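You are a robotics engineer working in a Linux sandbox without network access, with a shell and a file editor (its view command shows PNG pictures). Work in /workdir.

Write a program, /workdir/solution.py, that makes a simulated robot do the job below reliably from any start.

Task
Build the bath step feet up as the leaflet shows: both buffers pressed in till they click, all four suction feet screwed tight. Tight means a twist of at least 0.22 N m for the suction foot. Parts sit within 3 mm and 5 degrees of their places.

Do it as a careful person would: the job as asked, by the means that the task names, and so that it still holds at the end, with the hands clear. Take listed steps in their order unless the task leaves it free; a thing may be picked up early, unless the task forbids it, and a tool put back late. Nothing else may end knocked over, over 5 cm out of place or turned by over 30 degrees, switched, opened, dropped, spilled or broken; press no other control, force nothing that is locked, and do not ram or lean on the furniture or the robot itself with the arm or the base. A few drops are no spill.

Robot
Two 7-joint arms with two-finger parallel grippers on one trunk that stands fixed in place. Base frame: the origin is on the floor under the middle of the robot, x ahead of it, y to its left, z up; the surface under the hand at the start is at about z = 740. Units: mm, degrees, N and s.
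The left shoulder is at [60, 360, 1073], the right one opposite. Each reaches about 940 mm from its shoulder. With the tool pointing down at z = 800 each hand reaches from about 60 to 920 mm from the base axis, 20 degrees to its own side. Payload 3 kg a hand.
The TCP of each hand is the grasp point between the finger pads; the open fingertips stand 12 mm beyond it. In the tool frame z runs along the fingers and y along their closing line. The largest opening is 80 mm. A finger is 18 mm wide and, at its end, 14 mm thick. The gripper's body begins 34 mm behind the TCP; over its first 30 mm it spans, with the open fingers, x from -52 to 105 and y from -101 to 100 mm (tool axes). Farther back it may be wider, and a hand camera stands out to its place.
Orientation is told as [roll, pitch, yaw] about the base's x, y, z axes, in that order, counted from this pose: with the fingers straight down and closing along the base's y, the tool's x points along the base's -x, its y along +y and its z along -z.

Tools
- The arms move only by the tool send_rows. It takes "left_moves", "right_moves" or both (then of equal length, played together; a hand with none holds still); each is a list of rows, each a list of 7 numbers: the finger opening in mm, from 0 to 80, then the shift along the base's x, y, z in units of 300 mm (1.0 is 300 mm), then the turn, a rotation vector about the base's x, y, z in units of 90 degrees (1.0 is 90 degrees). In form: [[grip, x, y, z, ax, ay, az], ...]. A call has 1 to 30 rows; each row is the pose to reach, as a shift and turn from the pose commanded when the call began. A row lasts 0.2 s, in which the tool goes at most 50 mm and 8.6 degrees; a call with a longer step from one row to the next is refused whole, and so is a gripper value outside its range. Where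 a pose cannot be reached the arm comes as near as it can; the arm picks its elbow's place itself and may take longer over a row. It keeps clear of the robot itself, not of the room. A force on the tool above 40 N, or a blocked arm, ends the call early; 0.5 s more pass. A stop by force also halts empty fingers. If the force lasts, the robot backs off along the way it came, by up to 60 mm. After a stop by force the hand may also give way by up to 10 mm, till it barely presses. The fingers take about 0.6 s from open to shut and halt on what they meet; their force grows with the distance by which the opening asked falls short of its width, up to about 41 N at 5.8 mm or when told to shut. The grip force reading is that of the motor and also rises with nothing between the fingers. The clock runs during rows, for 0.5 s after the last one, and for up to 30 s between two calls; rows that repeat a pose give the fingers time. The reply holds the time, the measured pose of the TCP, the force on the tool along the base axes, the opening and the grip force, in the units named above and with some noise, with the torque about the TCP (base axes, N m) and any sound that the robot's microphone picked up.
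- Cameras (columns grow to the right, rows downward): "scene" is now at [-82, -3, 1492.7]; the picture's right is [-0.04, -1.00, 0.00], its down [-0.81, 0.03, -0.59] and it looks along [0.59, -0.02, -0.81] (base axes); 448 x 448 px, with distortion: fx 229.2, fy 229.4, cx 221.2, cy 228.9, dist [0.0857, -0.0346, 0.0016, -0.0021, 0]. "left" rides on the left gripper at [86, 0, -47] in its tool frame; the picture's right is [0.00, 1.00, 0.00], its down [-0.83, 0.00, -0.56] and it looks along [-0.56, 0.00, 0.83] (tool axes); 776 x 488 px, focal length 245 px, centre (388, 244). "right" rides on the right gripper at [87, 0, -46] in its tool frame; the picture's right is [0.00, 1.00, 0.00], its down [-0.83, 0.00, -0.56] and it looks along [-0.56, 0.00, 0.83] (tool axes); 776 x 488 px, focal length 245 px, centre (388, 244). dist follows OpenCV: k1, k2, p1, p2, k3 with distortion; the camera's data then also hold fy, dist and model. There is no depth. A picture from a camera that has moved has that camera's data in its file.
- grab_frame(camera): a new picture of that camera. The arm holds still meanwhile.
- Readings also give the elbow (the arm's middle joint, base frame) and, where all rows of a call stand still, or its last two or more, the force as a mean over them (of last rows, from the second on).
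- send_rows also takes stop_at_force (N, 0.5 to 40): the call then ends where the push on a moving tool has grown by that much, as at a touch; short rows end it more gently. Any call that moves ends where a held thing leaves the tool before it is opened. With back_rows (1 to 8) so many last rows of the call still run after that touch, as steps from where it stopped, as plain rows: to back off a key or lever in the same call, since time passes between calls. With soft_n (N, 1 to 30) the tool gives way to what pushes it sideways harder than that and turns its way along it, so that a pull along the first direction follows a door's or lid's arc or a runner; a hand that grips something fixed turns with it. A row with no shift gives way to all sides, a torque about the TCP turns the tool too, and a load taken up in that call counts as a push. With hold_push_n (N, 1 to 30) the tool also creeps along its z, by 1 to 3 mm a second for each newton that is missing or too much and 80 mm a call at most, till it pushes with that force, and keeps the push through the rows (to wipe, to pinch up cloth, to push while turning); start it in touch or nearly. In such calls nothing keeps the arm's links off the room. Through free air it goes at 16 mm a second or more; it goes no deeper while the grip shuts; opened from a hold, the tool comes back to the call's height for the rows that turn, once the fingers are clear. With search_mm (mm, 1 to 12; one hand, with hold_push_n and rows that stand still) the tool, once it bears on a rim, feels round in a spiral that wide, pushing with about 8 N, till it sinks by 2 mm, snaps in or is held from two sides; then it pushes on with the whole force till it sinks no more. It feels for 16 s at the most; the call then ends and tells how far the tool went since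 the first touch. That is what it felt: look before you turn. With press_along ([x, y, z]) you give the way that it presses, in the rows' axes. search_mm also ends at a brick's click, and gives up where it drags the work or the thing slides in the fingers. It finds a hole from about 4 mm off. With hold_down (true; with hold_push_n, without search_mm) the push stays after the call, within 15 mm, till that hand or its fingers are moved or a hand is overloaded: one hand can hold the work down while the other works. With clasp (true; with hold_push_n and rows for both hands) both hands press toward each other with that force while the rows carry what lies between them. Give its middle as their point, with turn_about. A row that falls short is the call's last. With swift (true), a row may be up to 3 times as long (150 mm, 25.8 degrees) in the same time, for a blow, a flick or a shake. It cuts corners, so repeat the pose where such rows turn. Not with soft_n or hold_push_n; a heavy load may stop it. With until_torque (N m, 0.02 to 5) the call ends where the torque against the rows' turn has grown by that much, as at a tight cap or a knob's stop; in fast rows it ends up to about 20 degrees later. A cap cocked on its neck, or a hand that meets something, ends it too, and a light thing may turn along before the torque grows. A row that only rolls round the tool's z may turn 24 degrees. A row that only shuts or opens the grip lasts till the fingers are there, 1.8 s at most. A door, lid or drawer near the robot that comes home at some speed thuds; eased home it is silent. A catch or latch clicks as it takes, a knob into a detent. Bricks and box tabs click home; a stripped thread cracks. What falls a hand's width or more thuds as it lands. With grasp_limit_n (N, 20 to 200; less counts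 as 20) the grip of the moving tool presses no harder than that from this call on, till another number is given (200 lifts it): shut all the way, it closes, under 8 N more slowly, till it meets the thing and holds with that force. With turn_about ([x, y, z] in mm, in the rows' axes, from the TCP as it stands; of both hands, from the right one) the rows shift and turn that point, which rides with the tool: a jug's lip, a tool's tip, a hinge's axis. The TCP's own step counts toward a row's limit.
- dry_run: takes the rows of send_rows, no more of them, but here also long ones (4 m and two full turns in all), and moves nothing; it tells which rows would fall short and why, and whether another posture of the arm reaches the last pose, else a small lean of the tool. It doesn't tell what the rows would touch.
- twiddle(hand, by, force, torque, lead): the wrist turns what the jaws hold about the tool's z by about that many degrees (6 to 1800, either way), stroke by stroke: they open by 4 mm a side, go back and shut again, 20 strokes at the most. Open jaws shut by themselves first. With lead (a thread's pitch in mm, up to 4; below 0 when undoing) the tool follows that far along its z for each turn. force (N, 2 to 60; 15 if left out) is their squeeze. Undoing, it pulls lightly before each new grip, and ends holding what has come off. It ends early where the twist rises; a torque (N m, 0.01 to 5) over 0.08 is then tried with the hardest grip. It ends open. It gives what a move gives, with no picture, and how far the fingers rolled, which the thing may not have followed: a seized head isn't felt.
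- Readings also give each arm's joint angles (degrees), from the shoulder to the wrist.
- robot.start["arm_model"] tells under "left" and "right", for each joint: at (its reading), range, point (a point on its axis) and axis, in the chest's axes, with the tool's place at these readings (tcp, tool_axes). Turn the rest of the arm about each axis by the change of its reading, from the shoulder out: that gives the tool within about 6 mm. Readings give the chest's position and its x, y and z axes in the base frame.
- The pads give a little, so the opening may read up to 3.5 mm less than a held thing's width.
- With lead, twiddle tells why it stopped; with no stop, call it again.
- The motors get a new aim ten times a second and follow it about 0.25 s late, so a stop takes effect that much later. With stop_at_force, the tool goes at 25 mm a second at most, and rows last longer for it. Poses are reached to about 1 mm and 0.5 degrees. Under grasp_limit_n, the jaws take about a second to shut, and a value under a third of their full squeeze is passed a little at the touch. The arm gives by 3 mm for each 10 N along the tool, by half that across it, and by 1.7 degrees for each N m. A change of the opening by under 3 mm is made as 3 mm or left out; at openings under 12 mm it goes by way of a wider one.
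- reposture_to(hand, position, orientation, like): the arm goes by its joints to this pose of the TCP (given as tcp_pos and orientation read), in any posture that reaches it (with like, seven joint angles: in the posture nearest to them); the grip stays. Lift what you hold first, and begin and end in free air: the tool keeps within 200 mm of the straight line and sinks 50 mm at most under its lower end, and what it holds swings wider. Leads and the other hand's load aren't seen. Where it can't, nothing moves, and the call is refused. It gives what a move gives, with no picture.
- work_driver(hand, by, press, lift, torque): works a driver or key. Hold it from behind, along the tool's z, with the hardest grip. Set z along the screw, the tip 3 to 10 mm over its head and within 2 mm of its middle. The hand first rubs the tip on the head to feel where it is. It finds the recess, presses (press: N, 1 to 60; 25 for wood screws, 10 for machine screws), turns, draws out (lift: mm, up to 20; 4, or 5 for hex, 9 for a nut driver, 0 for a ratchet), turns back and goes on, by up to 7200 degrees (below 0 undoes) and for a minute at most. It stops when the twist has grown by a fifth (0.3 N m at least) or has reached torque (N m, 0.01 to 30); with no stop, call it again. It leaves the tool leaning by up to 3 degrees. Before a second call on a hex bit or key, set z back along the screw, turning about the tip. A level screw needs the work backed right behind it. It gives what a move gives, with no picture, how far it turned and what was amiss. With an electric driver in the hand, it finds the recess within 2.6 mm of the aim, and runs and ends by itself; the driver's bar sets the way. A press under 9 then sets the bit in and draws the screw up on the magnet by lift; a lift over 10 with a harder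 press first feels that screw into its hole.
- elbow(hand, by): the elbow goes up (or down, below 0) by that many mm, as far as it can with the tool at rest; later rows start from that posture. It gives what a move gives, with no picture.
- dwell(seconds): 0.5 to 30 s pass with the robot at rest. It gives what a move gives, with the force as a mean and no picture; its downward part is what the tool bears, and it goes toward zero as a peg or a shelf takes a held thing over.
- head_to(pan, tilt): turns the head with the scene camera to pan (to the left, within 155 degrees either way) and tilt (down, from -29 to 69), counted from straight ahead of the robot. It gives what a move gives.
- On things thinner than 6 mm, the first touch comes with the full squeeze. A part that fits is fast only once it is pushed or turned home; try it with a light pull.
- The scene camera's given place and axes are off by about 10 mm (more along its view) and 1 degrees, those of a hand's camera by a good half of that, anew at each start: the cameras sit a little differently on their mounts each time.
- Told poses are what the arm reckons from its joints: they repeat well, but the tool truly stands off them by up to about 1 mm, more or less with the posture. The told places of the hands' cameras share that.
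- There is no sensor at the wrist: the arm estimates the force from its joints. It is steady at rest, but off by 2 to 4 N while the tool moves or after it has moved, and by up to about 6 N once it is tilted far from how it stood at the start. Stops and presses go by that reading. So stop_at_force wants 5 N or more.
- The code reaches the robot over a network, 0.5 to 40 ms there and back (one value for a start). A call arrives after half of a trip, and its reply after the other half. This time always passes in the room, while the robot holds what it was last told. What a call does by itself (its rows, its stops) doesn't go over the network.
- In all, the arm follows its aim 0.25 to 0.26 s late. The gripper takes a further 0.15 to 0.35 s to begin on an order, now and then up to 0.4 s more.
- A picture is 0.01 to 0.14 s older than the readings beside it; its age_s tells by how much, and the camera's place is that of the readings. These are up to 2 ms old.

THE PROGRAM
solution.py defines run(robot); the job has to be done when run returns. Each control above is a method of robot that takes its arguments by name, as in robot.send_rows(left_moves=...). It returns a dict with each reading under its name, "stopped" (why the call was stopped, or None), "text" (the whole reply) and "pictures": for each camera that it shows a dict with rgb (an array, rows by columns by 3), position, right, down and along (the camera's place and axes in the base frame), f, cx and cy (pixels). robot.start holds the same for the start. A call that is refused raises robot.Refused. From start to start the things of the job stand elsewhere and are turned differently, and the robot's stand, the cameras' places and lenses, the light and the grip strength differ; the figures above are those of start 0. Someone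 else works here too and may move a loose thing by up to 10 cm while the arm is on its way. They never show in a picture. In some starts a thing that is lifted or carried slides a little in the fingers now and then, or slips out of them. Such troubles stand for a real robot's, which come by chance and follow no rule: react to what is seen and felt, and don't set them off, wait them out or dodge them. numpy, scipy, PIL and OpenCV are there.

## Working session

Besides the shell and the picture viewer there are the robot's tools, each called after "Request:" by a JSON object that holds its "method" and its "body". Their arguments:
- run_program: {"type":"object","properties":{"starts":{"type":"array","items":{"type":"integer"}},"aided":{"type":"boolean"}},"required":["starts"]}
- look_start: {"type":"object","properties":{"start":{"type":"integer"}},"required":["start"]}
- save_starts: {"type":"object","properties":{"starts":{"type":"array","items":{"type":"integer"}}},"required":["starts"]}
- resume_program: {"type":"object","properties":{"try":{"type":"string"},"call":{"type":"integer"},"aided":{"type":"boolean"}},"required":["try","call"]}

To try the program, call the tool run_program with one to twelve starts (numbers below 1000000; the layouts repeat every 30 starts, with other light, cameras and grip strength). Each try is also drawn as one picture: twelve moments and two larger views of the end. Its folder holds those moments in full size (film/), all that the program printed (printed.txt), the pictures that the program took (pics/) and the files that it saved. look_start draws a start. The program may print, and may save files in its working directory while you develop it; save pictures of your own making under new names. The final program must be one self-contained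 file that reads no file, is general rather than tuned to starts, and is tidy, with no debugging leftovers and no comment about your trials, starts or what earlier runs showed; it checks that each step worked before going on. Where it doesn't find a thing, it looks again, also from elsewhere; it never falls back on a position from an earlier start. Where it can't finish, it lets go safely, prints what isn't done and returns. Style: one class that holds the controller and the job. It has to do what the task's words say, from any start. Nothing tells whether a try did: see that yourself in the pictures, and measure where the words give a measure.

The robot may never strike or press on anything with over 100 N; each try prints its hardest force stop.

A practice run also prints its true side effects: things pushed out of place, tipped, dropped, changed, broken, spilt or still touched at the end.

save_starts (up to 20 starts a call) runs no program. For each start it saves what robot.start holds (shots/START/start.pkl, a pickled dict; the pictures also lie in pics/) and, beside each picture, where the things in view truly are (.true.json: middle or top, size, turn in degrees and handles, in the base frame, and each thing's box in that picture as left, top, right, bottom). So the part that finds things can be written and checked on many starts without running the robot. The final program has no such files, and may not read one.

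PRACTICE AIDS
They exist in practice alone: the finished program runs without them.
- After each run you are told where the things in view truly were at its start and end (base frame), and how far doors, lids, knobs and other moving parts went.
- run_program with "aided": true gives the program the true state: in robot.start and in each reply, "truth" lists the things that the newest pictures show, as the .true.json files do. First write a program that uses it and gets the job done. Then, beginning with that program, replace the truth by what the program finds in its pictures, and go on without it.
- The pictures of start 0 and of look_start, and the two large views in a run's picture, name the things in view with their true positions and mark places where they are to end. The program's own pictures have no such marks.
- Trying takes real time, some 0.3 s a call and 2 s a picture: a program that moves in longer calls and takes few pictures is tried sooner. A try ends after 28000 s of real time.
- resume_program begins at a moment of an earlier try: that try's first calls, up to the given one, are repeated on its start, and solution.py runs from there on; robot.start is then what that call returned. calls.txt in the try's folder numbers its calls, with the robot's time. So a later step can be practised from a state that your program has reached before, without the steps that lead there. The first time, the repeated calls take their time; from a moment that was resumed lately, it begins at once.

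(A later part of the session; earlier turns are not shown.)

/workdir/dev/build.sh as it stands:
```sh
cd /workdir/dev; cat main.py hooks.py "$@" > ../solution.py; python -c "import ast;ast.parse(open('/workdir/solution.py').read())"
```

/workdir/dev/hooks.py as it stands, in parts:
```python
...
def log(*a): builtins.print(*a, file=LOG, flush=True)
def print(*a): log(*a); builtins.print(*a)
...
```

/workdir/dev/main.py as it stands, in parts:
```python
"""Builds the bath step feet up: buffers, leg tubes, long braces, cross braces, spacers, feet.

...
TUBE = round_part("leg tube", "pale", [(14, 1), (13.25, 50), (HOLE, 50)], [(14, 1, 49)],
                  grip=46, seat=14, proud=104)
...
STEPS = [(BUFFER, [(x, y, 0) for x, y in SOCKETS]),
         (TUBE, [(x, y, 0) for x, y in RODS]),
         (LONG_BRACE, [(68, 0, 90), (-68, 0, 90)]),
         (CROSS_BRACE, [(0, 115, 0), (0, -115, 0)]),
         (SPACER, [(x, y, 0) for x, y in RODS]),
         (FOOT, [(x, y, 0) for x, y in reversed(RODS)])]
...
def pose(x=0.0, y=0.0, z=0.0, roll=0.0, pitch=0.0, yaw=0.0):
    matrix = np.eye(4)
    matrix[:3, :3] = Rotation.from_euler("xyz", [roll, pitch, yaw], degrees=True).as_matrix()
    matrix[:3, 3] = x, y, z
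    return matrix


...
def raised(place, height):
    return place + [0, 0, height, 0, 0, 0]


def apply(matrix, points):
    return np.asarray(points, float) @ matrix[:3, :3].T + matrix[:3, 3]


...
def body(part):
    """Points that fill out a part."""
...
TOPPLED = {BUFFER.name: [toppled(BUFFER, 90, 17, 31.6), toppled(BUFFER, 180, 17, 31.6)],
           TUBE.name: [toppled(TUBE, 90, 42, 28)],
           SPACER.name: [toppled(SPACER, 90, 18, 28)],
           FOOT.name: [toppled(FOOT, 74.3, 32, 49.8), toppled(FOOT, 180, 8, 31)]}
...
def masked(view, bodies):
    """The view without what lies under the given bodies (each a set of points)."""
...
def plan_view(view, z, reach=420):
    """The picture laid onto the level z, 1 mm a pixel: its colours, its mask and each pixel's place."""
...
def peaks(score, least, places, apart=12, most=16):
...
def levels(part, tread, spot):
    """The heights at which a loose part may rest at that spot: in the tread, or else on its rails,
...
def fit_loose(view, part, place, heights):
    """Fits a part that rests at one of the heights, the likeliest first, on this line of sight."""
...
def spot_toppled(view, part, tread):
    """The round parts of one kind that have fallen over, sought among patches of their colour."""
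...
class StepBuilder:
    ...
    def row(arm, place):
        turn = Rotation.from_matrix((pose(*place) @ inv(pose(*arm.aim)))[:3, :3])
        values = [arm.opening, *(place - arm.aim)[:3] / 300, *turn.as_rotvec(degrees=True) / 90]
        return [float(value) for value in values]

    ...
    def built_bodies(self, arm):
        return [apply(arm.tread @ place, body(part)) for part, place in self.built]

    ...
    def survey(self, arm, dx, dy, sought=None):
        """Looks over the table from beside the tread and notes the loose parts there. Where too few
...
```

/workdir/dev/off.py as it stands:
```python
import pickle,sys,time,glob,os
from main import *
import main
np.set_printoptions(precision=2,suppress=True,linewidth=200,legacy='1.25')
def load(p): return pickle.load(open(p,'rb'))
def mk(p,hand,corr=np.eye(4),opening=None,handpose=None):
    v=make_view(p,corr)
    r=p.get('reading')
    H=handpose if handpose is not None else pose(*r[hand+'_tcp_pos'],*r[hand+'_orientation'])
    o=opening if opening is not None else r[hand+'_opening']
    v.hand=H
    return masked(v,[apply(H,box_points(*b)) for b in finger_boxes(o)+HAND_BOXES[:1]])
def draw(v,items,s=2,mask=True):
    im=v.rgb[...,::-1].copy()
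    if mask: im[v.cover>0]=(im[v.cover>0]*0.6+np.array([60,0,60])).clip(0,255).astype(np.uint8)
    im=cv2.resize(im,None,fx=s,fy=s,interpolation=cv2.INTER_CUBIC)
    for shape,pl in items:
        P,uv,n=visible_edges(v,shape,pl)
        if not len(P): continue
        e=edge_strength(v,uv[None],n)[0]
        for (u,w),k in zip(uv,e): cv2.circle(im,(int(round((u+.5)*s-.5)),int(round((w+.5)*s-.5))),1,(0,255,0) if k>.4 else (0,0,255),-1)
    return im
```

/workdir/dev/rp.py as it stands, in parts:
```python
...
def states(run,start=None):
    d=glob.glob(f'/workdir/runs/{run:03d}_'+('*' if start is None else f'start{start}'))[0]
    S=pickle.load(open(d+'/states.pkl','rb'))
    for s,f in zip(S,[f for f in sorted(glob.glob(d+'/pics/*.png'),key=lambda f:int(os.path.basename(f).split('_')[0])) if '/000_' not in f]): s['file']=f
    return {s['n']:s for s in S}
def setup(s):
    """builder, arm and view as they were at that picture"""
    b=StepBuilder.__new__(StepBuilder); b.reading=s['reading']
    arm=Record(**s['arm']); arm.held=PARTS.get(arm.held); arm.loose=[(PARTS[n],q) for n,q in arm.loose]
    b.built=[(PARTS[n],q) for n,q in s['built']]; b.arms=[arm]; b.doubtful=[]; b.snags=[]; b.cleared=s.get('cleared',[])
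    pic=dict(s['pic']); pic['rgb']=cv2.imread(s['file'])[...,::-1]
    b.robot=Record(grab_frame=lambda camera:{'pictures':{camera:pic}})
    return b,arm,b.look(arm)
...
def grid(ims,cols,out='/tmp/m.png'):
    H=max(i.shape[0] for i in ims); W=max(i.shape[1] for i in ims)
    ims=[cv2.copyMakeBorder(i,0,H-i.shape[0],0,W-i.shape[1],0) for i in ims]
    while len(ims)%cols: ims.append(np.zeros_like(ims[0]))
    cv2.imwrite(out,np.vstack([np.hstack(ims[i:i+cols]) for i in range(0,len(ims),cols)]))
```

```bash
cd /workdir/dev && cat > x2.py <<'E'

def job(b):
    arm = b.arms[1]
    for t in ([520, 200, 790, 0, 50, 60], [700, 225, 790, 0, 50, 0], [450, 250, 770, 0, -25, -150], [520, 200, 790, 0, 50, -150]):
        t = np.array(t, float); t0 = time.time()
        r = b.robot.dry_run(left_moves=[b.row(arm, p) for p in (raised(t, 160), t)])
        print(t, {k: v for k, v in r.items() if k in ('stopped', 'text')}, list(r)[:6], round(time.time() - t0, 1))
E
sh build.sh x2.py
cat > t19.py <<'E'
from rp import *
import main, collections
rec=[]
main_distinct=main.distinct
def spy(fits,least):
    rec[:]=[fits]; return main_distinct(fits,least)
main.distinct=spy
KIND={p.name:p for p,_ in STEPS}
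for st in (2,3,7,10,11,12,14):
    S=states(20,st); seen=set()
    for n,s in S.items():
        if not s['who'].startswith('survey'): continue
        fallen=[t for t in s['truth'] if t['tilt']>30 and not (t['tilt']>150 and t['name'] in ('spacer','leg tube'))]
        key=(tuple(tuple(t['centre']) for t in fallen),tuple(np.round(s['arm']['aim'][:2],-1)))
        kinds={t['name'] for t in fallen}-{'leg tube'}
        if not kinds or key in seen or abs(s['arm']['aim'][1]+45)<250: continue
        seen.add(key)
        b,arm,v=setup(s); b.travel=lambda *a,**k:None; b.survey(arm,0,0)
        v=masked(v,[apply(q,body(p)) for p,q in arm.loose])
        for k in kinds:
            ups=[(q[:2,3].round()) for p,q in arm.loose if p.name==k and min(np.linalg.norm(q[:2,3]-t['centre'][:2]) for t in fallen)<25]
            spot_toppled(v,KIND[k],arm.tread); F=sorted(rec[0],key=lambda f:-f[2])
            out=[]
            for t in fallen:
                if t['name']!=k: continue
                near=[f for f in F if np.linalg.norm(f[1][:2,3]-t['centre'][:2])<20]
                out.append((t['centre'][:2],t['tilt'],)+((TOPPLED[k].index(near[0][0]) if len(TOPPLED[k])==1 else [x is near[0][0] for x in TOPPLED[k]].index(True),round(float(np.linalg.norm(near[0][1][:2,3]-t['centre'][:2])),1),round(near[0][2],2)) if near else ('none',)))
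            far=[f for f in F if all(np.linalg.norm(f[1][:2,3]-t['centre'][:2])>=20 for t in fallen)]
            print(st,n,k[:4],out,'false',round(far[0][2],2) if far else None,'asUp' if ups else '',ups or '')
E
python t19.py 2>&1 | tr -d "'" | cut -c1-170
```

```text
2 53 suct [([574.0, -261.0], 74, 0, 1.3, 0.52)] false 0.24  
2 55 suct [([574.0, -261.0], 74, 0, 0.8, 0.48)] false 0.47  
2 68 suct [([471.0, -471.0], 180, 1, 0.9, 0.59)] false 0.44  
2 80 suct [([549.0, -282.0], 74, 0, 0.9, 0.59)] false 0.46  
2 92 suct [([458.0, -496.0], 75, 0, 6.3, 0.33)] false 0.47  
3 48 spac [([632.0, 228.0], 90, 0, 4.1, 0.54)] false None  
3 50 spac [([632.0, 228.0], 90, 0, 1.6, 0.6)] false None  
3 62 spac [([653.0, 224.0], 90, 0, 0.8, 0.57)] false None  
3 75 spac [([650.0, 223.0], 90, 0, 1.4, 0.56)] false None  
3 87 spac [([647.0, 222.0], 90, 0, 0.7, 0.6)] false None  
3 99 spac [([648.0, 222.0], 90, 0, 0.7, 0.58)] false None  
3 112 spac [([649.0, 222.0], 90, 0, 0.6, 0.59)] false None  
3 125 spac [([649.0, 223.0], 90, 0, 1.0, 0.58)] false None  
7 53 spac [([630.0, 230.0], 90, 0, 1.7, 0.58)] false None  
7 55 spac [([630.0, 230.0], 90, 0, 4.9, 0.55)] false None  
7 82 spac [([451.0, 207.0], 90, 0, 1.4, 0.57)] false None  
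10 53 suct [([578.0, -260.0], 74, 0, 0.2, 0.46), ([463.0, -391.0], 74, 0, 0.2, 0.49)] false 0.31  
10 55 suct [([578.0, -260.0], 74, 0, 0.1, 0.48), ([463.0, -391.0], 74, 0, 0.1, 0.57)] false 0.3  
10 68 suct [([480.0, -429.0], 74, 0, 0.8, 0.44), ([468.0, -389.0], 74, 0, 0.9, 0.54)] false 0.3  
10 88 suct [([470.0, -387.0], 74, 0, 0.4, 0.53)] false 0.3  
10 100 suct [([507.0, -459.0], 74, 0, 0.3, 0.49)] false 0.3  
10 112 suct [([501.0, -461.0], 180, 1, 0.7, 0.56)] false 0.3  
10 125 suct [([569.0, -574.0], 74, 0, 12.2, 0.4)] false 0.3  
11 54 spac [([638.0, 158.0], 90, 0, 2.2, 0.77)] false 0.43 asUp [array([621., 174.])]
11 56 spac [([638.0, 158.0], 90, 0, 0.8, 0.63)] false None  
11 68 spac [([638.0, 158.0], 90, 0, 0.9, 0.66)] false 0.36  
11 80 spac [([673.0, 131.0], 90, 0, 0.5, 0.5)] false None  
11 101 spac [([647.0, 163.0], 90, 0, 1.8, 0.62)] false 0.3  
12 53 suct [([604.0, -257.0], 74, 0, 1.2, 0.41)] false 0.33  
12 55 suct [([604.0, -257.0], 74, 0, 0.9, 0.46)] false 0.37  
14 53 suct [([578.0, -260.0], 74, 0, 0.9, 0.43)] false 0.26  
14 55 suct [([578.0, -260.0], 74, 0, 0.7, 0.53)] false 0.33  
14 68 suct [([486.0, -457.0], 180, 1, 0.6, 0.52)] false 0.32  
14 80 suct [([646.0, -498.0], 74, 0, 13.3, 0.4)] false 0.33  
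```

Request:
{"method": "run_program", "body": {"starts": [1], "aided": true}}

```text
start 1: the program ran to its end; ended at 0 s after 4 calls; force stops 0; side effects: none; picture: runs/021_start1/film.png
truly, at the start (base frame, mm): leg tube middle [480.0, 160.0, 777.0], turned -90.0 degrees; spacer middle [630.0, 160.0, 764.0], turned -90.0 degrees; leg tube middle [480.0, 225.0, 777.0], turned -90.0 degrees; spacer middle [630.0, 225.0, 764.0], turned -90.0 degrees; leg tube middle [550.0, 160.0, 777.0], turned -90.0 degrees; spacer middle [700.0, 160.0, 764.0], turned -90.0 degrees; leg tube middle [550.0, 225.0, 777.0], turned -90.0 degrees; spacer middle [700.0, 225.0, 764.0], turned -90.0 degrees; long brace middle [595.0, 353.0, 766.0], turned 0.0 degrees; cross brace middle [650.0, -377.0, 766.0], turned 0.0 degrees; long brace middle [595.0, 287.0, 766.0], turned 0.0 degrees; cross brace middle [650.0, -443.0, 766.0], turned 0.0 degrees; suction foot middle [480.0, -250.0, 769.0], turned -90.0 degrees; suction foot middle [480.0, -335.0, 769.0], turned -90.0 degrees; suction foot middle [570.0, -250.0, 769.0], turned -90.0 degrees; suction foot middle [480.0, -420.0, 769.0], turned -90.0 degrees
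truly, at the end (base frame, mm): leg tube middle [480.0, 160.0, 777.0], turned -90.0 degrees; spacer middle [630.0, 160.0, 764.0], turned -90.0 degrees; leg tube middle [480.0, 225.0, 777.0], turned -90.0 degrees; spacer middle [630.0, 225.0, 764.0], turned -90.0 degrees; leg tube middle [550.0, 160.0, 777.0], turned -90.0 degrees; spacer middle [700.0, 160.0, 764.0], turned -90.0 degrees; leg tube middle [550.0, 225.0, 777.0], turned -90.0 degrees; spacer middle [700.0, 225.0, 764.0], turned -90.0 degrees; long brace middle [595.0, 353.0, 766.0], turned 0.0 degrees; cross brace middle [650.0, -377.0, 766.0], turned 0.0 degrees; long brace middle [595.0, 287.0, 766.0], turned 0.0 degrees; cross brace middle [650.0, -443.0, 766.0], turned 0.0 degrees; suction foot middle [480.0, -250.0, 769.0], turned -90.0 degrees; suction foot middle [480.0, -335.0, 769.0], turned -90.0 degrees; suction foot middle [570.0, -250.0, 769.0], turned -90.0 degrees; suction foot middle [480.0, -420.0, 769.0], turned -90.0 degrees
[520. 200. 790.   0.  50.  60.] {'stopped': None, 'text': 'every row is in reach'} ['stopped', 'text', 'every row is in reach', 'truth', 'pictures'] 0.2
[700. 225. 790.   0.  50.   0.] {'stopped': None, 'text': 'left hand would fall short: row 1, 2 (row 1: the arm is stretched; short by 23.0 mm and 7.0 degrees; no clear posture reaches the last pose from here; it does with the tool turned by [0.0, -30.0, 0.0] degrees about the base axes)'} ['stopped', 'text', 'left hand would fall short', 'truth', 'pictures'] 0.3
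[ 450.  250.  770.    0.  -25. -150.] {'stopped': None, 'text': 'every row is in reach'} ['stopped', 'text', 'every row is in reach', 'truth', 'pictures'] 0.1
[ 520.  200.  790.    0.   50. -150.] {'stopped': None, 'text': 'every row is in reach'} ['stopped', 'text', 'every row is in reach', 'truth', 'pictures'] 0.1
BUILT 0 clock 0.0
```

```bash
cd /workdir/dev && wc -l main.py && cat > t20.py <<'E'
from rp import *
import main
def cases():
    for run,st in ((19,8),(20,7),(20,11)):
        S=states(run,st); seen=set()
        for n,s in S.items():
            if not s['who'].startswith('survey'): continue
            fallen=[t['centre'][:2] for t in s['truth'] if 30<t['tilt']<150 and t['name']=='leg tube']
            key=(str(fallen),tuple(np.round(s['arm']['aim'][:2],-1)))
            if not fallen or key in seen: continue
            seen.add(key); yield run,st,n,s,fallen
def bar(heading,u0,u1,v0,v1):
    o=np.arange(-40,41); x,y=np.meshgrid(o,o,indexing='ij'); c,s=np.cos(np.radians(heading)),np.sin(np.radians(heading))
    u,v=c*x+s*y,c*y-s*x
    k=((u>=u0)&(u<=u1)&(v>=v0)&(v<=v1)).astype(np.float32); return k/k.sum()
def streaks(rgb,free):
    g=np.log(cv2.GaussianBlur(rgb.astype(np.float32).mean(2),(0,0),1.2)+10)
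    gx,gy=np.gradient(g); best=np.zeros(g.shape,np.float32); head=best.copy()
    for h in range(0,180,15):
        c,s=np.cos(np.radians(h)),np.sin(np.radians(h))
        e=np.tanh(np.abs(c*gy-s*gx)/0.03)-np.tanh(np.abs(c*gx+s*gy)/0.03)
        e=(e*free).astype(np.float32)
        f=lambda *a:cv2.filter2D(e,-1,bar(h,*a))
        sc=f(-20,20,-13,13)-np.maximum(np.maximum(f(28,38,-13,13),f(-38,-28,-13,13)),0)
        head[sc>best]=h; best=np.maximum(best,sc)
    return best,head
if __name__=='__main__':
  for run,st,n,s,fallen in cases():
    b,arm,v=setup(s); b.travel=lambda *a,**k:None; b.survey(arm,0,0)
    v=masked(v,b.built_bodies(arm)+[apply(q,body(p)) for p,q in arm.loose])
    rgb,free,places=plan_view(v,arm.tread[2,3]+18)
    t=time.time(); sc,head=streaks(rgb,free); t=time.time()-t
    out=[]
    for p in peaks(sc,0.1,places,20,5):
        i,j=(p[:2]-places[0,0,:2]).astype(int); d=min(np.linalg.norm(p[:2]-f) for f in fallen)
        F=TOPPLED['leg tube'][0]; lv=levels(TUBE,arm.tread,p)[:1]
        q,su=fit_loose(v,F,pose(*p[:2],*lv,yaw=head[i,j]),lv)
        d2=min(np.linalg.norm(q[:2,3]-f) for f in fallen)
        out.append(f"{sc[i,j]:.2f}/{su:.2f}"+(f"[T {d:.0f} {d2:.0f}]" if d<25 else f"({p[0]:.0f},{p[1]:.0f})"))
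    print(st,n,np.round(arm.aim[:2]),len(fallen),f'{t:.1f}s',*out)
E
python t20.py 2>&1 | cut -c1-200
```

```text
1059 main.py
8 175 [530. 244.] 1 1.4s 0.58/0.47[T 4 1] 0.39/0.27(626,98) 0.36/0.22(517,-5) 0.36/0.30(577,666) 0.35/0.18(818,88)
8 178 [ 530. -334.] 1 1.4s 0.64/0.35(851,-223) 0.40/0.24(559,86) 0.37/0.31(860,-268) 0.36/0.28(629,-190) 0.33/0.29(605,57)
8 181 [470. 334.] 1 2.0s 0.64/0.47[T 4 1] 0.38/0.33(529,-28) 0.35/0.23(610,563) 0.34/0.21(628,99) 0.31/0.31(649,330)
7 49 [500. -24.] 2 1.4s 0.61/0.23(802,-114) 0.49/0.32(628,-179) 0.45/0.39[T 15 6] 0.44/0.29(484,99) 0.40/0.24(483,-192)
7 51 [600. 136.] 2 1.4s 0.55/0.37[T 11 12] 0.54/0.46[T 2 9] 0.53/0.24(803,-115) 0.50/0.37(831,-129) 0.44/0.23(696,558)
7 53 [470. 336.] 2 1.5s 0.53/0.48[T 5 1] 0.49/0.34[T 24 18] 0.45/0.29(599,758) 0.43/0.16(607,562) 0.40/0.28(624,99)
7 55 [530. 246.] 2 1.4s 0.58/0.32(802,-107) 0.55/0.28[T 17 9] 0.53/0.44(834,-133) 0.52/0.40[T 3 7] 0.39/0.24(557,-163)
11 50 [500. -25.] 1 1.4s 0.46/0.30(819,-145) 0.43/0.30(628,-180) 0.43/0.24(486,98) 0.41/0.32[T 9 8] 0.40/0.27(484,-186)
11 52 [600. 135.] 1 1.4s 0.58/0.23(848,-8) 0.54/0.30[T 8 10] 0.44/0.33(828,-144) 0.42/0.30(851,127) 0.42/0.32(691,550)
11 54 [470. 335.] 1 1.4s 0.67/0.45[T 5 1] 0.38/0.23(629,100) 0.37/0.47(533,131) 0.35/0.39(620,122) 0.32/0.20(609,557)
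11 56 [530. 245.] 1 1.4s 0.50/0.36[T 4 10] 0.44/0.30(826,-140) 0.44/0.24(564,-180) 0.39/0.25(839,130) 0.38/0.27(626,100)
11 68 [530. 245.] 1 1.3s 0.45/0.27[T 5 8] 0.40/0.31(823,-138) 0.40/0.28(625,99) 0.37/0.32(842,128) 0.37/0.19(557,-161)
```

```bash
cd /workdir/dev && cat > t21.py <<'E'
from t20 import *
def tints(rgb,free):
    f=rgb.astype(np.float32)+8
    t=np.log(f[...,1]/np.sqrt(f[...,0]*f[...,2]))
    return t
ims=[]
def detect(v,z):
    rgb,free,places=plan_view(v,z)
    t=tints(rgb,free); mat=np.percentile(t[free & (np.abs(places[...,0]-560)<130)],65)
    metal=(np.clip((mat-cv2.GaussianBlur(t,(0,0),1.5))/0.03,0,1)*free).astype(np.float32)
    best=np.zeros(t.shape,np.float32); head=best.copy()
    for h in range(0,180,15):
        f=lambda *a:cv2.filter2D(metal,-1,bar(h,*a))
        sur=np.sort([f(-22,22,15,21),f(-22,22,-21,-15),f(28,34,-9,9),f(-34,-28,-9,9)],0)
        sc=f(-23,23,-9,9)-sur[2:].mean(0)
        head[sc>best]=h; best=np.maximum(best,sc)
    return best,head,places,rgb,metal
for run,st,n,s,fallen in cases():
    b,arm,v=setup(s); b.travel=lambda *a,**k:None; b.survey(arm,0,0)
    v=masked(v,b.built_bodies(arm)+[apply(q,body(p)) for p,q in arm.loose])
    sc,head,places,rgb,metal=detect(v,arm.tread[2,3]+22)
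    out=[]
    for p in peaks(sc,0.1,places,20,4):
        i,j=(p[:2]-places[0,0,:2]).astype(int); d=min((p[:2]-f for f in fallen),key=np.linalg.norm)
        out.append(f"{sc[i,j]:.2f}"+(f"[T {d[0]:.0f},{d[1]:.0f} h{head[i,j]:.0f}]" if np.linalg.norm(d)<25 else f"({p[0]:.0f},{p[1]:.0f})"))
    print(st,n,np.round(arm.aim[:2]),len(fallen),*out)
    if n in (175,181,53,55,54,56):
      for f in fallen:
        i,j=(f-places[0,0,:2]).astype(int); c=lambda a:cv2.resize(a[i-50:i+50,j-50:j+50],None,fx=2,fy=2)
        ims.append(np.vstack([c(rgb[...,::-1].copy()),cv2.cvtColor(c((metal*255).astype(np.uint8)),cv2.COLOR_GRAY2BGR)]))
grid(ims,8)
E
python t21.py 2>&1 | cut -c1-200
```

```text
8 175 [530. 244.] 1 0.76[T -3,-2 h60] 0.48(720,-21) 0.47(812,-163) 0.44(560,618)
8 178 [ 530. -334.] 1 0.65(642,-189) 0.53(847,-291) 0.48(720,-78) 0.43(817,-210)
8 181 [470. 334.] 1 0.59[T -3,-1 h60] 0.58(754,-74) 0.51(805,-11) 0.47(805,-45)
7 49 [500. -24.] 2 0.59[T -9,1 h60] 0.56[T 10,-4 h90] 0.54(565,246) 0.44(731,-225)
7 51 [600. 136.] 2 0.89[T -5,2 h90] 0.86[T -1,0 h150] 0.53(615,541) 0.45(664,529)
7 53 [470. 336.] 2 0.82[T 3,-2 h150] 0.58[T -9,-4 h120] 0.45(498,677) 0.44(518,745)
7 55 [530. 246.] 2 0.86[T -1,1 h165] 0.70[T -9,0 h105] 0.48(566,622) 0.45(716,-13)
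11 50 [500. -25.] 1 0.86[T 0,4 h45] 0.51(493,250) 0.47(738,-227) 0.47(791,-164)
11 52 [600. 135.] 1 0.83[T 0,0 h45] 0.54(802,-187) 0.52(665,-240) 0.50(666,535)
11 54 [470. 335.] 1 0.82[T -2,1 h45] 0.59(803,189) 0.51(518,719) 0.51(562,553)
11 56 [530. 245.] 1 0.79[T 0,2 h60] 0.56(790,-166) 0.50(552,606) 0.48(721,-14)
11 68 [530. 245.] 1 0.74[T -3,1 h150] 0.56(790,-169) 0.43(724,-19) 0.42(564,608)
```

```bash
cd /workdir; ls; ls dev; wc -l dev/main.py; sed -n 1,380p dev/main.py
```

```text
dev
pics
runs
shots
solution.py
start0
base.py
build.sh
cal_l.npy
cal_r.npy
e1.py
ed1.py
ed2.py
exp_common.py
fit.py
geo.py
hooks.py
lg.sh
m1.py
m2.py
m3.py
main.py
main_018.py
main_019.py
main_a.py
mont.py
off.py
rp.py
t1.py
t10.py
t11.py
t12.py
t13.py
t14.py
t15.py
t16.py
t17.py
t18.py
t19.py
t2.py
t20.py
t21.py
t3.py
t4.py
t5.py
t6.py
t7.py
t8.py
t9.py
up.py
vote.py
which.py
x1.py
x2.py
1059 dev/main.py
"""Builds the bath step feet up: buffers, leg tubes, long braces, cross braces, spacers, feet.

Lengths are in mm, angles in degrees and forces in N. A pose is a 4 x 4 matrix or, for the arms,
the vector (x, y, z, roll, pitch, yaw). The hand frame has its origin at the TCP, y along the
closing line and z up the fingers. A part's frame has its origin in the middle of its underside,
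and a brace runs along its x. The tread's frame lies on the mat, with y along the tread.
"""
from itertools import combinations, product
from types import SimpleNamespace as Record

import cv2
import numpy as np
from scipy.optimize import least_squares
from scipy.spatial.transform import Rotation

SIDE = {"left": 1, "right": -1}
YAW_RANGE = {"left": (-150, 100), "right": (-100, 150)}
TABLE = 740             # about the height of the table
MAT = 12                # the thickness of the mat that the work lies on
TRAVEL = 190            # height of the TCP over the mat while it goes from place to place
FINGERTIP = (9, 12)     # half a finger's width, and how far it stands beyond the TCP
STIFFNESS = 2.5         # N for each mm that the arm is told to go past a contact
TOUCH = 8               # the force at which a careful move ends
FIRM = 36               # the hardest push
BACK, FORWARD = -25, 50  # the hand's lean as it takes a toppled part, and as it sets it up
TIGHT = 0.6             # N m; well over the twist asked for and well under what a thread bears

# The hand and its camera as boxes (lower corner, upper corner), without the fingers.
HAND_BOXES = [((-22, -104, 34), (22, 104, 70)), ((-32, -104, 70), (32, 104, 100)),
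              ((30, -18, 50), (52, 18, 100)), ((-106, -18, 40), (0, 18, 80)),
              ((-50, -50, 98), (50, 50, 220)), ((0, 0, 103), (70, 75, 220))]

TREAD = Record(inner=(96, 146), outer=(100, 150), floor=5.5, rim=19.3,
               boss_radius=16, boss_top=13.7, socket_radius=12.4, socket_top=11.8,
               rod_radius=4, rod_shoulder=104, rod_top=116, tip_radius=3.05)
RODS = [(-68, -115), (68, -115), (-68, 115), (68, 115)]
SOCKETS = [(0, -45), (0, 45)]
THREAD = Record(pitch=1.25, turns=3)

# From where the table is looked over: ahead of the tread's middle, and out to the arm's side.
VIEWPOINTS = [(-30, 290), (-90, 380), (40, 180), (-60, 20)]


def round_part(name, colour, rings, solids, grip, seat, proud=0):
    """Rings (radius, height) are its edges, the topmost last; solids are the cylinders (radius,
    bottom, top) that fill it. Seat is the height of its place on the tread, and proud how far
    over that it stays till it is forced home."""
    return Record(name=name, colour=colour, rings=rings, solids=solids, span=None, rest=0,
                  height=rings[-1][1], width=2 * solids[-1][0], posture=np.eye(4), turns=range(0, 360, 15),
                  grip=np.array([0, 0, grip, 0, 0, 0.0]), seat=seat, proud=proud)


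def brace(name, colour, span, shift, lean, seat):
    """A brace is taken with the hand leaning, so that the camera sees its near hole."""
    return Record(name=name, colour=colour, span=span, rest=10, height=8, width=28, posture=np.eye(4),
                  turns=(0, 180), grip=np.array([shift, 0, 8, 0, lean, 0.0]), seat=seat, proud=0)


HOLE = 4.6
BUFFER = round_part("buffer", "black", [(12.2, 2.3), (15.85, 10.5), (15.75, 22.7)],
                    [(12, 2.3, 10), (15.8, 10.5, 22.6)], grip=24, seat=2.5, proud=1)
TUBE = round_part("leg tube", "pale", [(14, 1), (13.25, 50), (HOLE, 50)], [(14, 1, 49)],
                  grip=46, seat=14, proud=104)
LONG_BRACE = brace("long brace", "pale", span=230, shift=-12, lean=28, seat=64)
CROSS_BRACE = brace("cross brace", "blue", span=136, shift=-8, lean=12, seat=72)
SPACER = round_part("spacer", "yellow", [(14, 0.8), (14, 23.25), (HOLE, 24)], [(14, 0.8, 23.2)],
                    grip=20, seat=80)
FOOT = round_part("suction foot", "teal", [(15.7, 0.8), (14.65, 15.6), (24.95, 33.4), (23.1, 33.9)],
                  [(15.7, 0.8, 14.5), (13, 16, 23), (17, 24, 27), (21, 28, 31), (24.9, 33, 33.3)],
                  grip=32, seat=104, proud=3.75)

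# The leaflet's steps: each part with its places (x, y, yaw) on the tread.
STEPS = [(BUFFER, [(x, y, 0) for x, y in SOCKETS]),
         (TUBE, [(x, y, 0) for x, y in RODS]),
         (LONG_BRACE, [(68, 0, 90), (-68, 0, 90)]),
         (CROSS_BRACE, [(0, 115, 0), (0, -115, 0)]),
         (SPACER, [(x, y, 0) for x, y in RODS]),
         (FOOT, [(x, y, 0) for x, y in reversed(RODS)])]


# ------------------------------------------------------------------------------- geometry

def pose(x=0.0, y=0.0, z=0.0, roll=0.0, pitch=0.0, yaw=0.0):
    matrix = np.eye(4)
    matrix[:3, :3] = Rotation.from_euler("xyz", [roll, pitch, yaw], degrees=True).as_matrix()
    matrix[:3, 3] = x, y, z
    return matrix


def vector(matrix, yaw_near=0.0):
    roll, pitch, yaw = Rotation.from_matrix(matrix[:3, :3]).as_euler("xyz", degrees=True)
    return np.array([*matrix[:3, 3], roll, pitch, yaw_near + (yaw - yaw_near + 180) % 360 - 180])


def raised(place, height):
    return place + [0, 0, height, 0, 0, 0]


def apply(matrix, points):
    return np.asarray(points, float) @ matrix[:3, :3].T + matrix[:3, 3]


inv = np.linalg.inv


def tip_depth(lean):
    """How far the fingertips' lowest corner lies under the TCP."""
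    return FINGERTIP[0] * abs(np.sin(np.radians(lean))) + FINGERTIP[1] * np.cos(np.radians(lean))


def finger_boxes(opening):
    inner = opening / 2
    boxes = [((-9, inner, -12), (9, inner + 14, 12)), ((-10, inner + 4, 12), (10, inner + 26, 24)),
             ((-12, inner + 8, 24), (12, inner + 40, 36))]
    return boxes + [((lo[0], -hi[1], lo[2]), (hi[0], -lo[1], hi[2])) for lo, hi in boxes]


def box_points(lower, upper, step=15):
    axes = [np.linspace(a, b, int((b - a) / step) + 2) for a, b in zip(lower, upper)]
    return np.array(list(product(*axes)))


# Edges are arrays with a row (point, direction) for each of their samples.

def ring(radius, z, centre=(0, 0), count=32):
    angle = np.linspace(0, 2 * np.pi, count, endpoint=False)
    cos, sin, zero = np.cos(angle), np.sin(angle), np.zeros(count)
    return np.c_[centre[0] + radius * cos, centre[1] + radius * sin, zero + z, -sin, cos, zero]


def segment(start, end, step):
    start, run = np.array(start, float), np.subtract(end, start)
    length = np.linalg.norm(run)
    count = max(int(length / step), 1)
    along = (np.arange(count)[:, None] + 0.5) / count
    return np.c_[start + along * run, np.tile(run / length, (count, 1))]


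def rectangle(half_x, half_y, z, step):
    corners = [(sx * half_x, sy * half_y, z) for sx, sy in ((1, 1), (-1, 1), (-1, -1), (1, -1))]
    return np.vstack([segment(corners[k - 1], corners[k], step) for k in range(4)])


def walls(eye, radius, bottom, top, centre=(0, 0), step=3):
    """The two lines that bound an upright cylinder as the eye sees it."""
    dx, dy = eye[:2] - centre
    spread = np.arccos(min(radius / np.hypot(dx, dy), 1))
    feet = [centre + radius * np.array([np.cos(angle), np.sin(angle)])
            for angle in np.arctan2(dy, dx) + np.array([spread, -spread])]
    return np.vstack([segment((*foot, bottom), (*foot, top), step) for foot in feet])


def unhidden(edges, eye, solids):
    """The edges that none of the upright cylinders about the origin hides from the eye."""
    points, sight = edges[:, :3], eye - edges[:, :3]
    nearest = -np.sum(points[:, :2] * sight[:, :2], 1) / np.sum(sight[:, :2] ** 2, 1)
    seen = np.ones(len(edges), bool)
    for radius, bottom, top in solids:
        enter, leave = np.sort(np.clip((np.c_[[bottom, top]] - points[:, 2]) / sight[:, 2], 0, 1), 0)
        closest = points[:, :2] + np.clip(nearest, enter, leave)[:, None] * sight[:, :2]
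        seen &= (leave - enter < 1e-6) | (np.linalg.norm(closest, axis=1) > radius - 0.3)
    return edges[seen]


def tread_edges(eye):
    floor = rectangle(*TREAD.inner, TREAD.floor, 6)
    at_rim = floor[:, :3] + (eye - floor[:, :3]) * (TREAD.rim - TREAD.floor) / (eye[2] - TREAD.floor)
    edges = [floor[np.all(np.abs(at_rim[:, :2]) < np.array(TREAD.inner) + 0.01, axis=1)],
             rectangle(*TREAD.inner, TREAD.rim, 4), rectangle(*TREAD.outer, TREAD.rim, 6)]
    edges += [ring(TREAD.socket_radius, TREAD.socket_top, socket) for socket in SOCKETS]
    for rod in RODS:
        edges += [ring(TREAD.boss_radius, TREAD.boss_top, rod),
                  ring(TREAD.tip_radius, TREAD.rod_top, rod, count=12),
                  walls(eye, TREAD.rod_radius, TREAD.boss_top, TREAD.rod_top - 1, rod, 4)]
    return np.vstack(edges)


def part_edges(part, eye):
    if part.span:
        half = np.array([part.span / 2 + 15, part.width / 2])
        lower = rectangle(*half, 0, 5)
        outward = np.c_[lower[:, 4], -lower[:, 3]]
        facing = np.sum(outward * (eye[:2] - lower[:, :2]), 1) > 0
        holes = [ring(HOLE, part.height, (end * part.span / 2, 0)) for end in (-1, 1)]
        return np.vstack(holes + [rectangle(*half, part.height, 5), lower[facing]])
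    eye = apply(inv(part.posture), eye)
    edges = [ring(*circle) for circle in part.rings]
    edges += [walls(eye, radius, bottom, top) for radius, bottom, top in part.solids if top - bottom > 10]
    edges = unhidden(np.vstack(edges), eye, part.solids)
    return np.c_[apply(part.posture, edges[:, :3]), edges[:, 3:] @ part.posture[:3, :3].T]


def body(part):
    """Points that fill out a part."""
    if part.span:
        half = np.array([part.span / 2 + 15, part.width / 2])
        return box_points((*-half, 0), (*half, part.height), step=8)
    return apply(part.posture, np.vstack([ring(radius, z, count=16)[:, :3] for radius, bottom, top in part.solids
                                          for z in np.linspace(bottom, top, 4)]))


def toppled(part, tilt, hold, width):
    """A round part that has tipped over by that angle, its top toward -x. It is gripped that far
    up its axis, where it has that width."""
    tipped = pose(pitch=-tilt) @ pose(z=-part.height / 2)
    posture = pose(z=-apply(tipped, body(part))[:, 2].min()) @ tipped
    x, _, z = apply(posture, (0, 0, hold))
    return Record(**{**vars(part), "name": f"toppled {part.name}", "posture": posture, "width": width,
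                     "rings": [circle for circle in part.rings if circle[0] > HOLE],
                     "turns": part.turns if tilt == 180 else (0,),
                     "grip": np.array([x, 0, max(z, 18), 0, BACK, 0])})


# The other ways in which a part can come to rest. One with two like ends is taken by either.
TOPPLED = {BUFFER.name: [toppled(BUFFER, 90, 17, 31.6), toppled(BUFFER, 180, 17, 31.6)],
           TUBE.name: [toppled(TUBE, 90, 42, 28)],
           SPACER.name: [toppled(SPACER, 90, 18, 28)],
           FOOT.name: [toppled(FOOT, 74.3, 32, 49.8), toppled(FOOT, 180, 8, 31)]}


def clearance(boxes, points):
    """The least distance of the points from the boxes; below zero inside one."""
    lower, upper = np.array(boxes, float).transpose(1, 0, 2)[:, :, None]
    outside = np.maximum(lower - points, points - upper)
    return np.min(np.linalg.norm(np.maximum(outside, 0), axis=2) + np.minimum(outside.max(2), 0))


def crowding(hand, opening, obstacles):
    """Nought where the hand, in that pose, has 20 mm of room all round; more as things come nearer."""
    boxes, to_hand = HAND_BOXES + finger_boxes(opening), inv(hand)
    return sum(max(20 - clearance(boxes, apply(to_hand, points)), 0) ** 2 for points in obstacles)


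# --------------------------------------------------------------------------------- vision

def camera_pose(picture):
    matrix = np.eye(4)
    axes = np.array([picture["right"], picture["down"], picture["along"]], float).T
    matrix[:3, :3] = Rotation.from_matrix(axes).as_matrix()
    matrix[:3, 3] = picture["position"]
    return matrix


def make_view(picture, correction):
    """A picture with its camera and two maps: its edges, and up to what height it is covered."""
    rgb = np.ascontiguousarray(picture["rgb"])
    smooth = cv2.GaussianBlur(rgb.astype(np.float32), (0, 0), 0.7)
    dx, dy = cv2.Sobel(smooth, -1, 1, 0) / 8, cv2.Sobel(smooth, -1, 0, 1) / 8
    tensor = np.dstack([(dx * dx).sum(2), (dx * dy).sum(2), (dy * dy).sum(2)])
    strongest = cv2.dilate(tensor[..., 0] + tensor[..., 2], np.ones((5, 5), np.uint8))
    cover = np.full(rgb.shape[:2], np.inf, np.float32)
    cover[5:-5, 5:-5] = 0
    told = camera_pose(picture)
    return Record(rgb=rgb, smooth=smooth, tensor=tensor / (strongest + 25)[..., None], cover=cover,
                  told=told, camera=told @ correction, focal=picture["f"],
                  centre=np.array([picture["cx"], picture["cy"]]))


def pixels(view, seen):
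    """Where points in the camera's frame fall in the picture."""
    return view.centre + view.focal * seen[..., :2] / np.maximum(seen[..., 2:], 1)


def sample(image, where, method=cv2.INTER_LINEAR):
    if not where.size:
        return np.zeros(where.shape[:2] + image.shape[2:], image.dtype)
    where = np.clip(where, -1e4, 1e4).astype(np.float32)
    return cv2.remap(image, where[..., 0], where[..., 1], method, borderMode=cv2.BORDER_REPLICATE)


def masked(view, bodies):
    """The view without what lies under the given bodies (each a set of points)."""
    cover = np.zeros_like(view.cover)
    for points in sorted(bodies, key=lambda points: points[:, 2].max()):
        seen = apply(inv(view.camera), points)
        outline = pixels(view, seen[seen[:, 2] > 8]).round().astype(np.int32)
        if len(outline) > 2:
            hull, top = cv2.convexHull(outline), points[:, 2].max() + 2
            cv2.fillConvexPoly(cover, hull, top)
            cv2.polylines(cover, [hull], True, top, thickness=5)
    return Record(**{**vars(view), "cover": np.maximum(cover, view.cover)})


def visible_edges(view, shape, place):
    """The edge points of a shape that the view shows, with their pixels and normals there."""
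    relative = inv(view.camera) @ place
    edges = shape(inv(relative)[:3, 3])
    seen = apply(relative, edges[:, :3])
    where = pixels(view, seen)
    along = pixels(view, apply(relative, edges[:, :3] + 0.1 * edges[:, 3:])) - where
    normals = along[:, ::-1] * [1, -1] / (np.linalg.norm(along, axis=1, keepdims=True) + 1e-9)
    covered_to = sample(view.cover, where[None], cv2.INTER_NEAREST)[0]
    shown = (seen[:, 2] > 20) & (apply(place, edges[:, :3])[:, 2] > covered_to)
    return edges[shown, :3], where[shown], normals[shown]


def edge_strength(view, where, normals):
    """From 0 to 1: how well the picture has an edge with that normal at each pixel."""
    nx, ny = normals.T
    return np.sum(sample(view.tensor, where) * np.c_[nx * nx, 2 * nx * ny, ny * ny], -1)


def match_edges(view, shape, place, reach):
    """For each visible edge point, the picture's edge within reach across it, with a weight."""
    points, where, normals = visible_edges(view, shape, place)
    if not len(points):
        return Record(points=points, targets=where, normals=normals, weights=np.zeros(0))
    steps = np.arange(-reach - 1, reach + 1.01, 0.25)
    profile = sample(view.smooth, where[:, None] + steps[:, None] * normals[:, None], cv2.INTER_CUBIC)
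    slope, steps = np.linalg.norm(profile[:, 4:] - profile[:, :-4], axis=2), steps[2:-2]
    before, middle, after = slope[:, :-4], slope[:, 2:-2], slope[:, 4:]
    peaks = (middle >= before) & (middle >= after)
    merit = peaks * middle * np.exp(-(steps[2:-2] / reach) ** 2)
    best = np.arange(len(points)), np.argmax(merit, 1)
    bend = np.minimum(before[best] - 2 * middle[best] + after[best], -1e-6)
    offsets = steps[2:-2][best[1]] + 0.25 * (before[best] - after[best]) / bend
    weights = peaks[best] * np.clip((middle[best] - 3) / 20, 0, 1)
    return Record(points=points, targets=where + np.clip(offsets, -reach, reach)[:, None] * normals,
                  normals=normals, weights=weights)


def misfit(view, matches, relative):
    gaps = pixels(view, apply(relative, matches.points)) - matches.targets
    return matches.weights * np.sum(matches.normals * gaps, 1)


def scan(view, shape, place, spans, steps=9):
    """Tries a grid of shifts and turns of a shape and gives the place that suits the edges best."""
    points, _, normals = visible_edges(view, shape, place)
    if len(points) < 8:
        return place
    moves = np.array(list(product(*[np.linspace(-s, s, steps) if s else [0] for s in spans])))
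    turns = Rotation.from_euler("xyz", moves[:, 3:], degrees=True).as_matrix()
    moved = points @ turns.transpose(0, 2, 1) + moves[:, None, :3]
    where = pixels(view, apply(inv(view.camera) @ place, moved))
    return place @ pose(*moves[np.argmax(edge_strength(view, where, normals).mean(1))])


def fit(view, shape, place, spreads, guess=None):
    """Fits a shape to the picture's edges, from a guess on. Spreads tell how far it is likely to
    lie from the place, by axis. Gives the new place and the share of its edges that are there."""
    spreads = np.array(spreads, float)
    axes = np.eye(6)[spreads > 0]
    prior = np.diag(1 / (axes @ spreads) ** 2)
    values = np.zeros(len(axes)) if guess is None else axes @ vector(inv(place) @ guess)
    relative = inv(view.camera) @ place
    for reach in (4, 2.5, 1.5, 1.5):
        matches = match_edges(view, shape, place @ pose(*values @ axes), reach)
        gaps, *nudged = [misfit(view, matches, relative @ pose(*values @ axes + nudge))
                         for nudge in (0, *0.01 * axes)]
        slopes = (np.array(nudged) - gaps) / 0.01
        step = np.zeros(len(axes))
        for _ in range(5):
            trusted = slopes / ((reach / 3) ** 2 + (gaps + step @ slopes) ** 2)
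            step = -np.linalg.solve(trusted @ slopes.T + prior, trusted @ gaps + prior @ values)
        values = values + step
    place = place @ pose(*values @ axes)
    points, where, normals = visible_edges(view, shape, place)
    return place, edge_strength(view, where[None], normals).mean() if len(points) >= 20 else 0.0


def shape_of(part):
    return lambda eye: part_edges(part, eye)


def plan_view(view, z, reach=420):
    """The picture laid onto the level z, 1 mm a pixel: its colours, its mask and each pixel's place."""
    eye = view.camera[:3, 3]
    x, y = np.meshgrid(*[np.arange(-reach, reach) + round(c) for c in eye[:2]], indexing="ij")
    places = np.dstack([x, y, np.full(x.shape, z)])
    seen = apply(inv(view.camera), places)
    where = pixels(view, seen)
    free = (sample(view.cover, where, cv2.INTER_NEAREST) == 0) & (seen[..., 2] > 20)
    return sample(view.rgb, where), free, places


def has_colour(rgb, colour, level):
    """Which pixels have a part's colour; level is the brightness of the surroundings."""
    hue, saturation, value = cv2.split(cv2.cvtColor(rgb, cv2.COLOR_RGB2HSV))
    if colour == "black":
```

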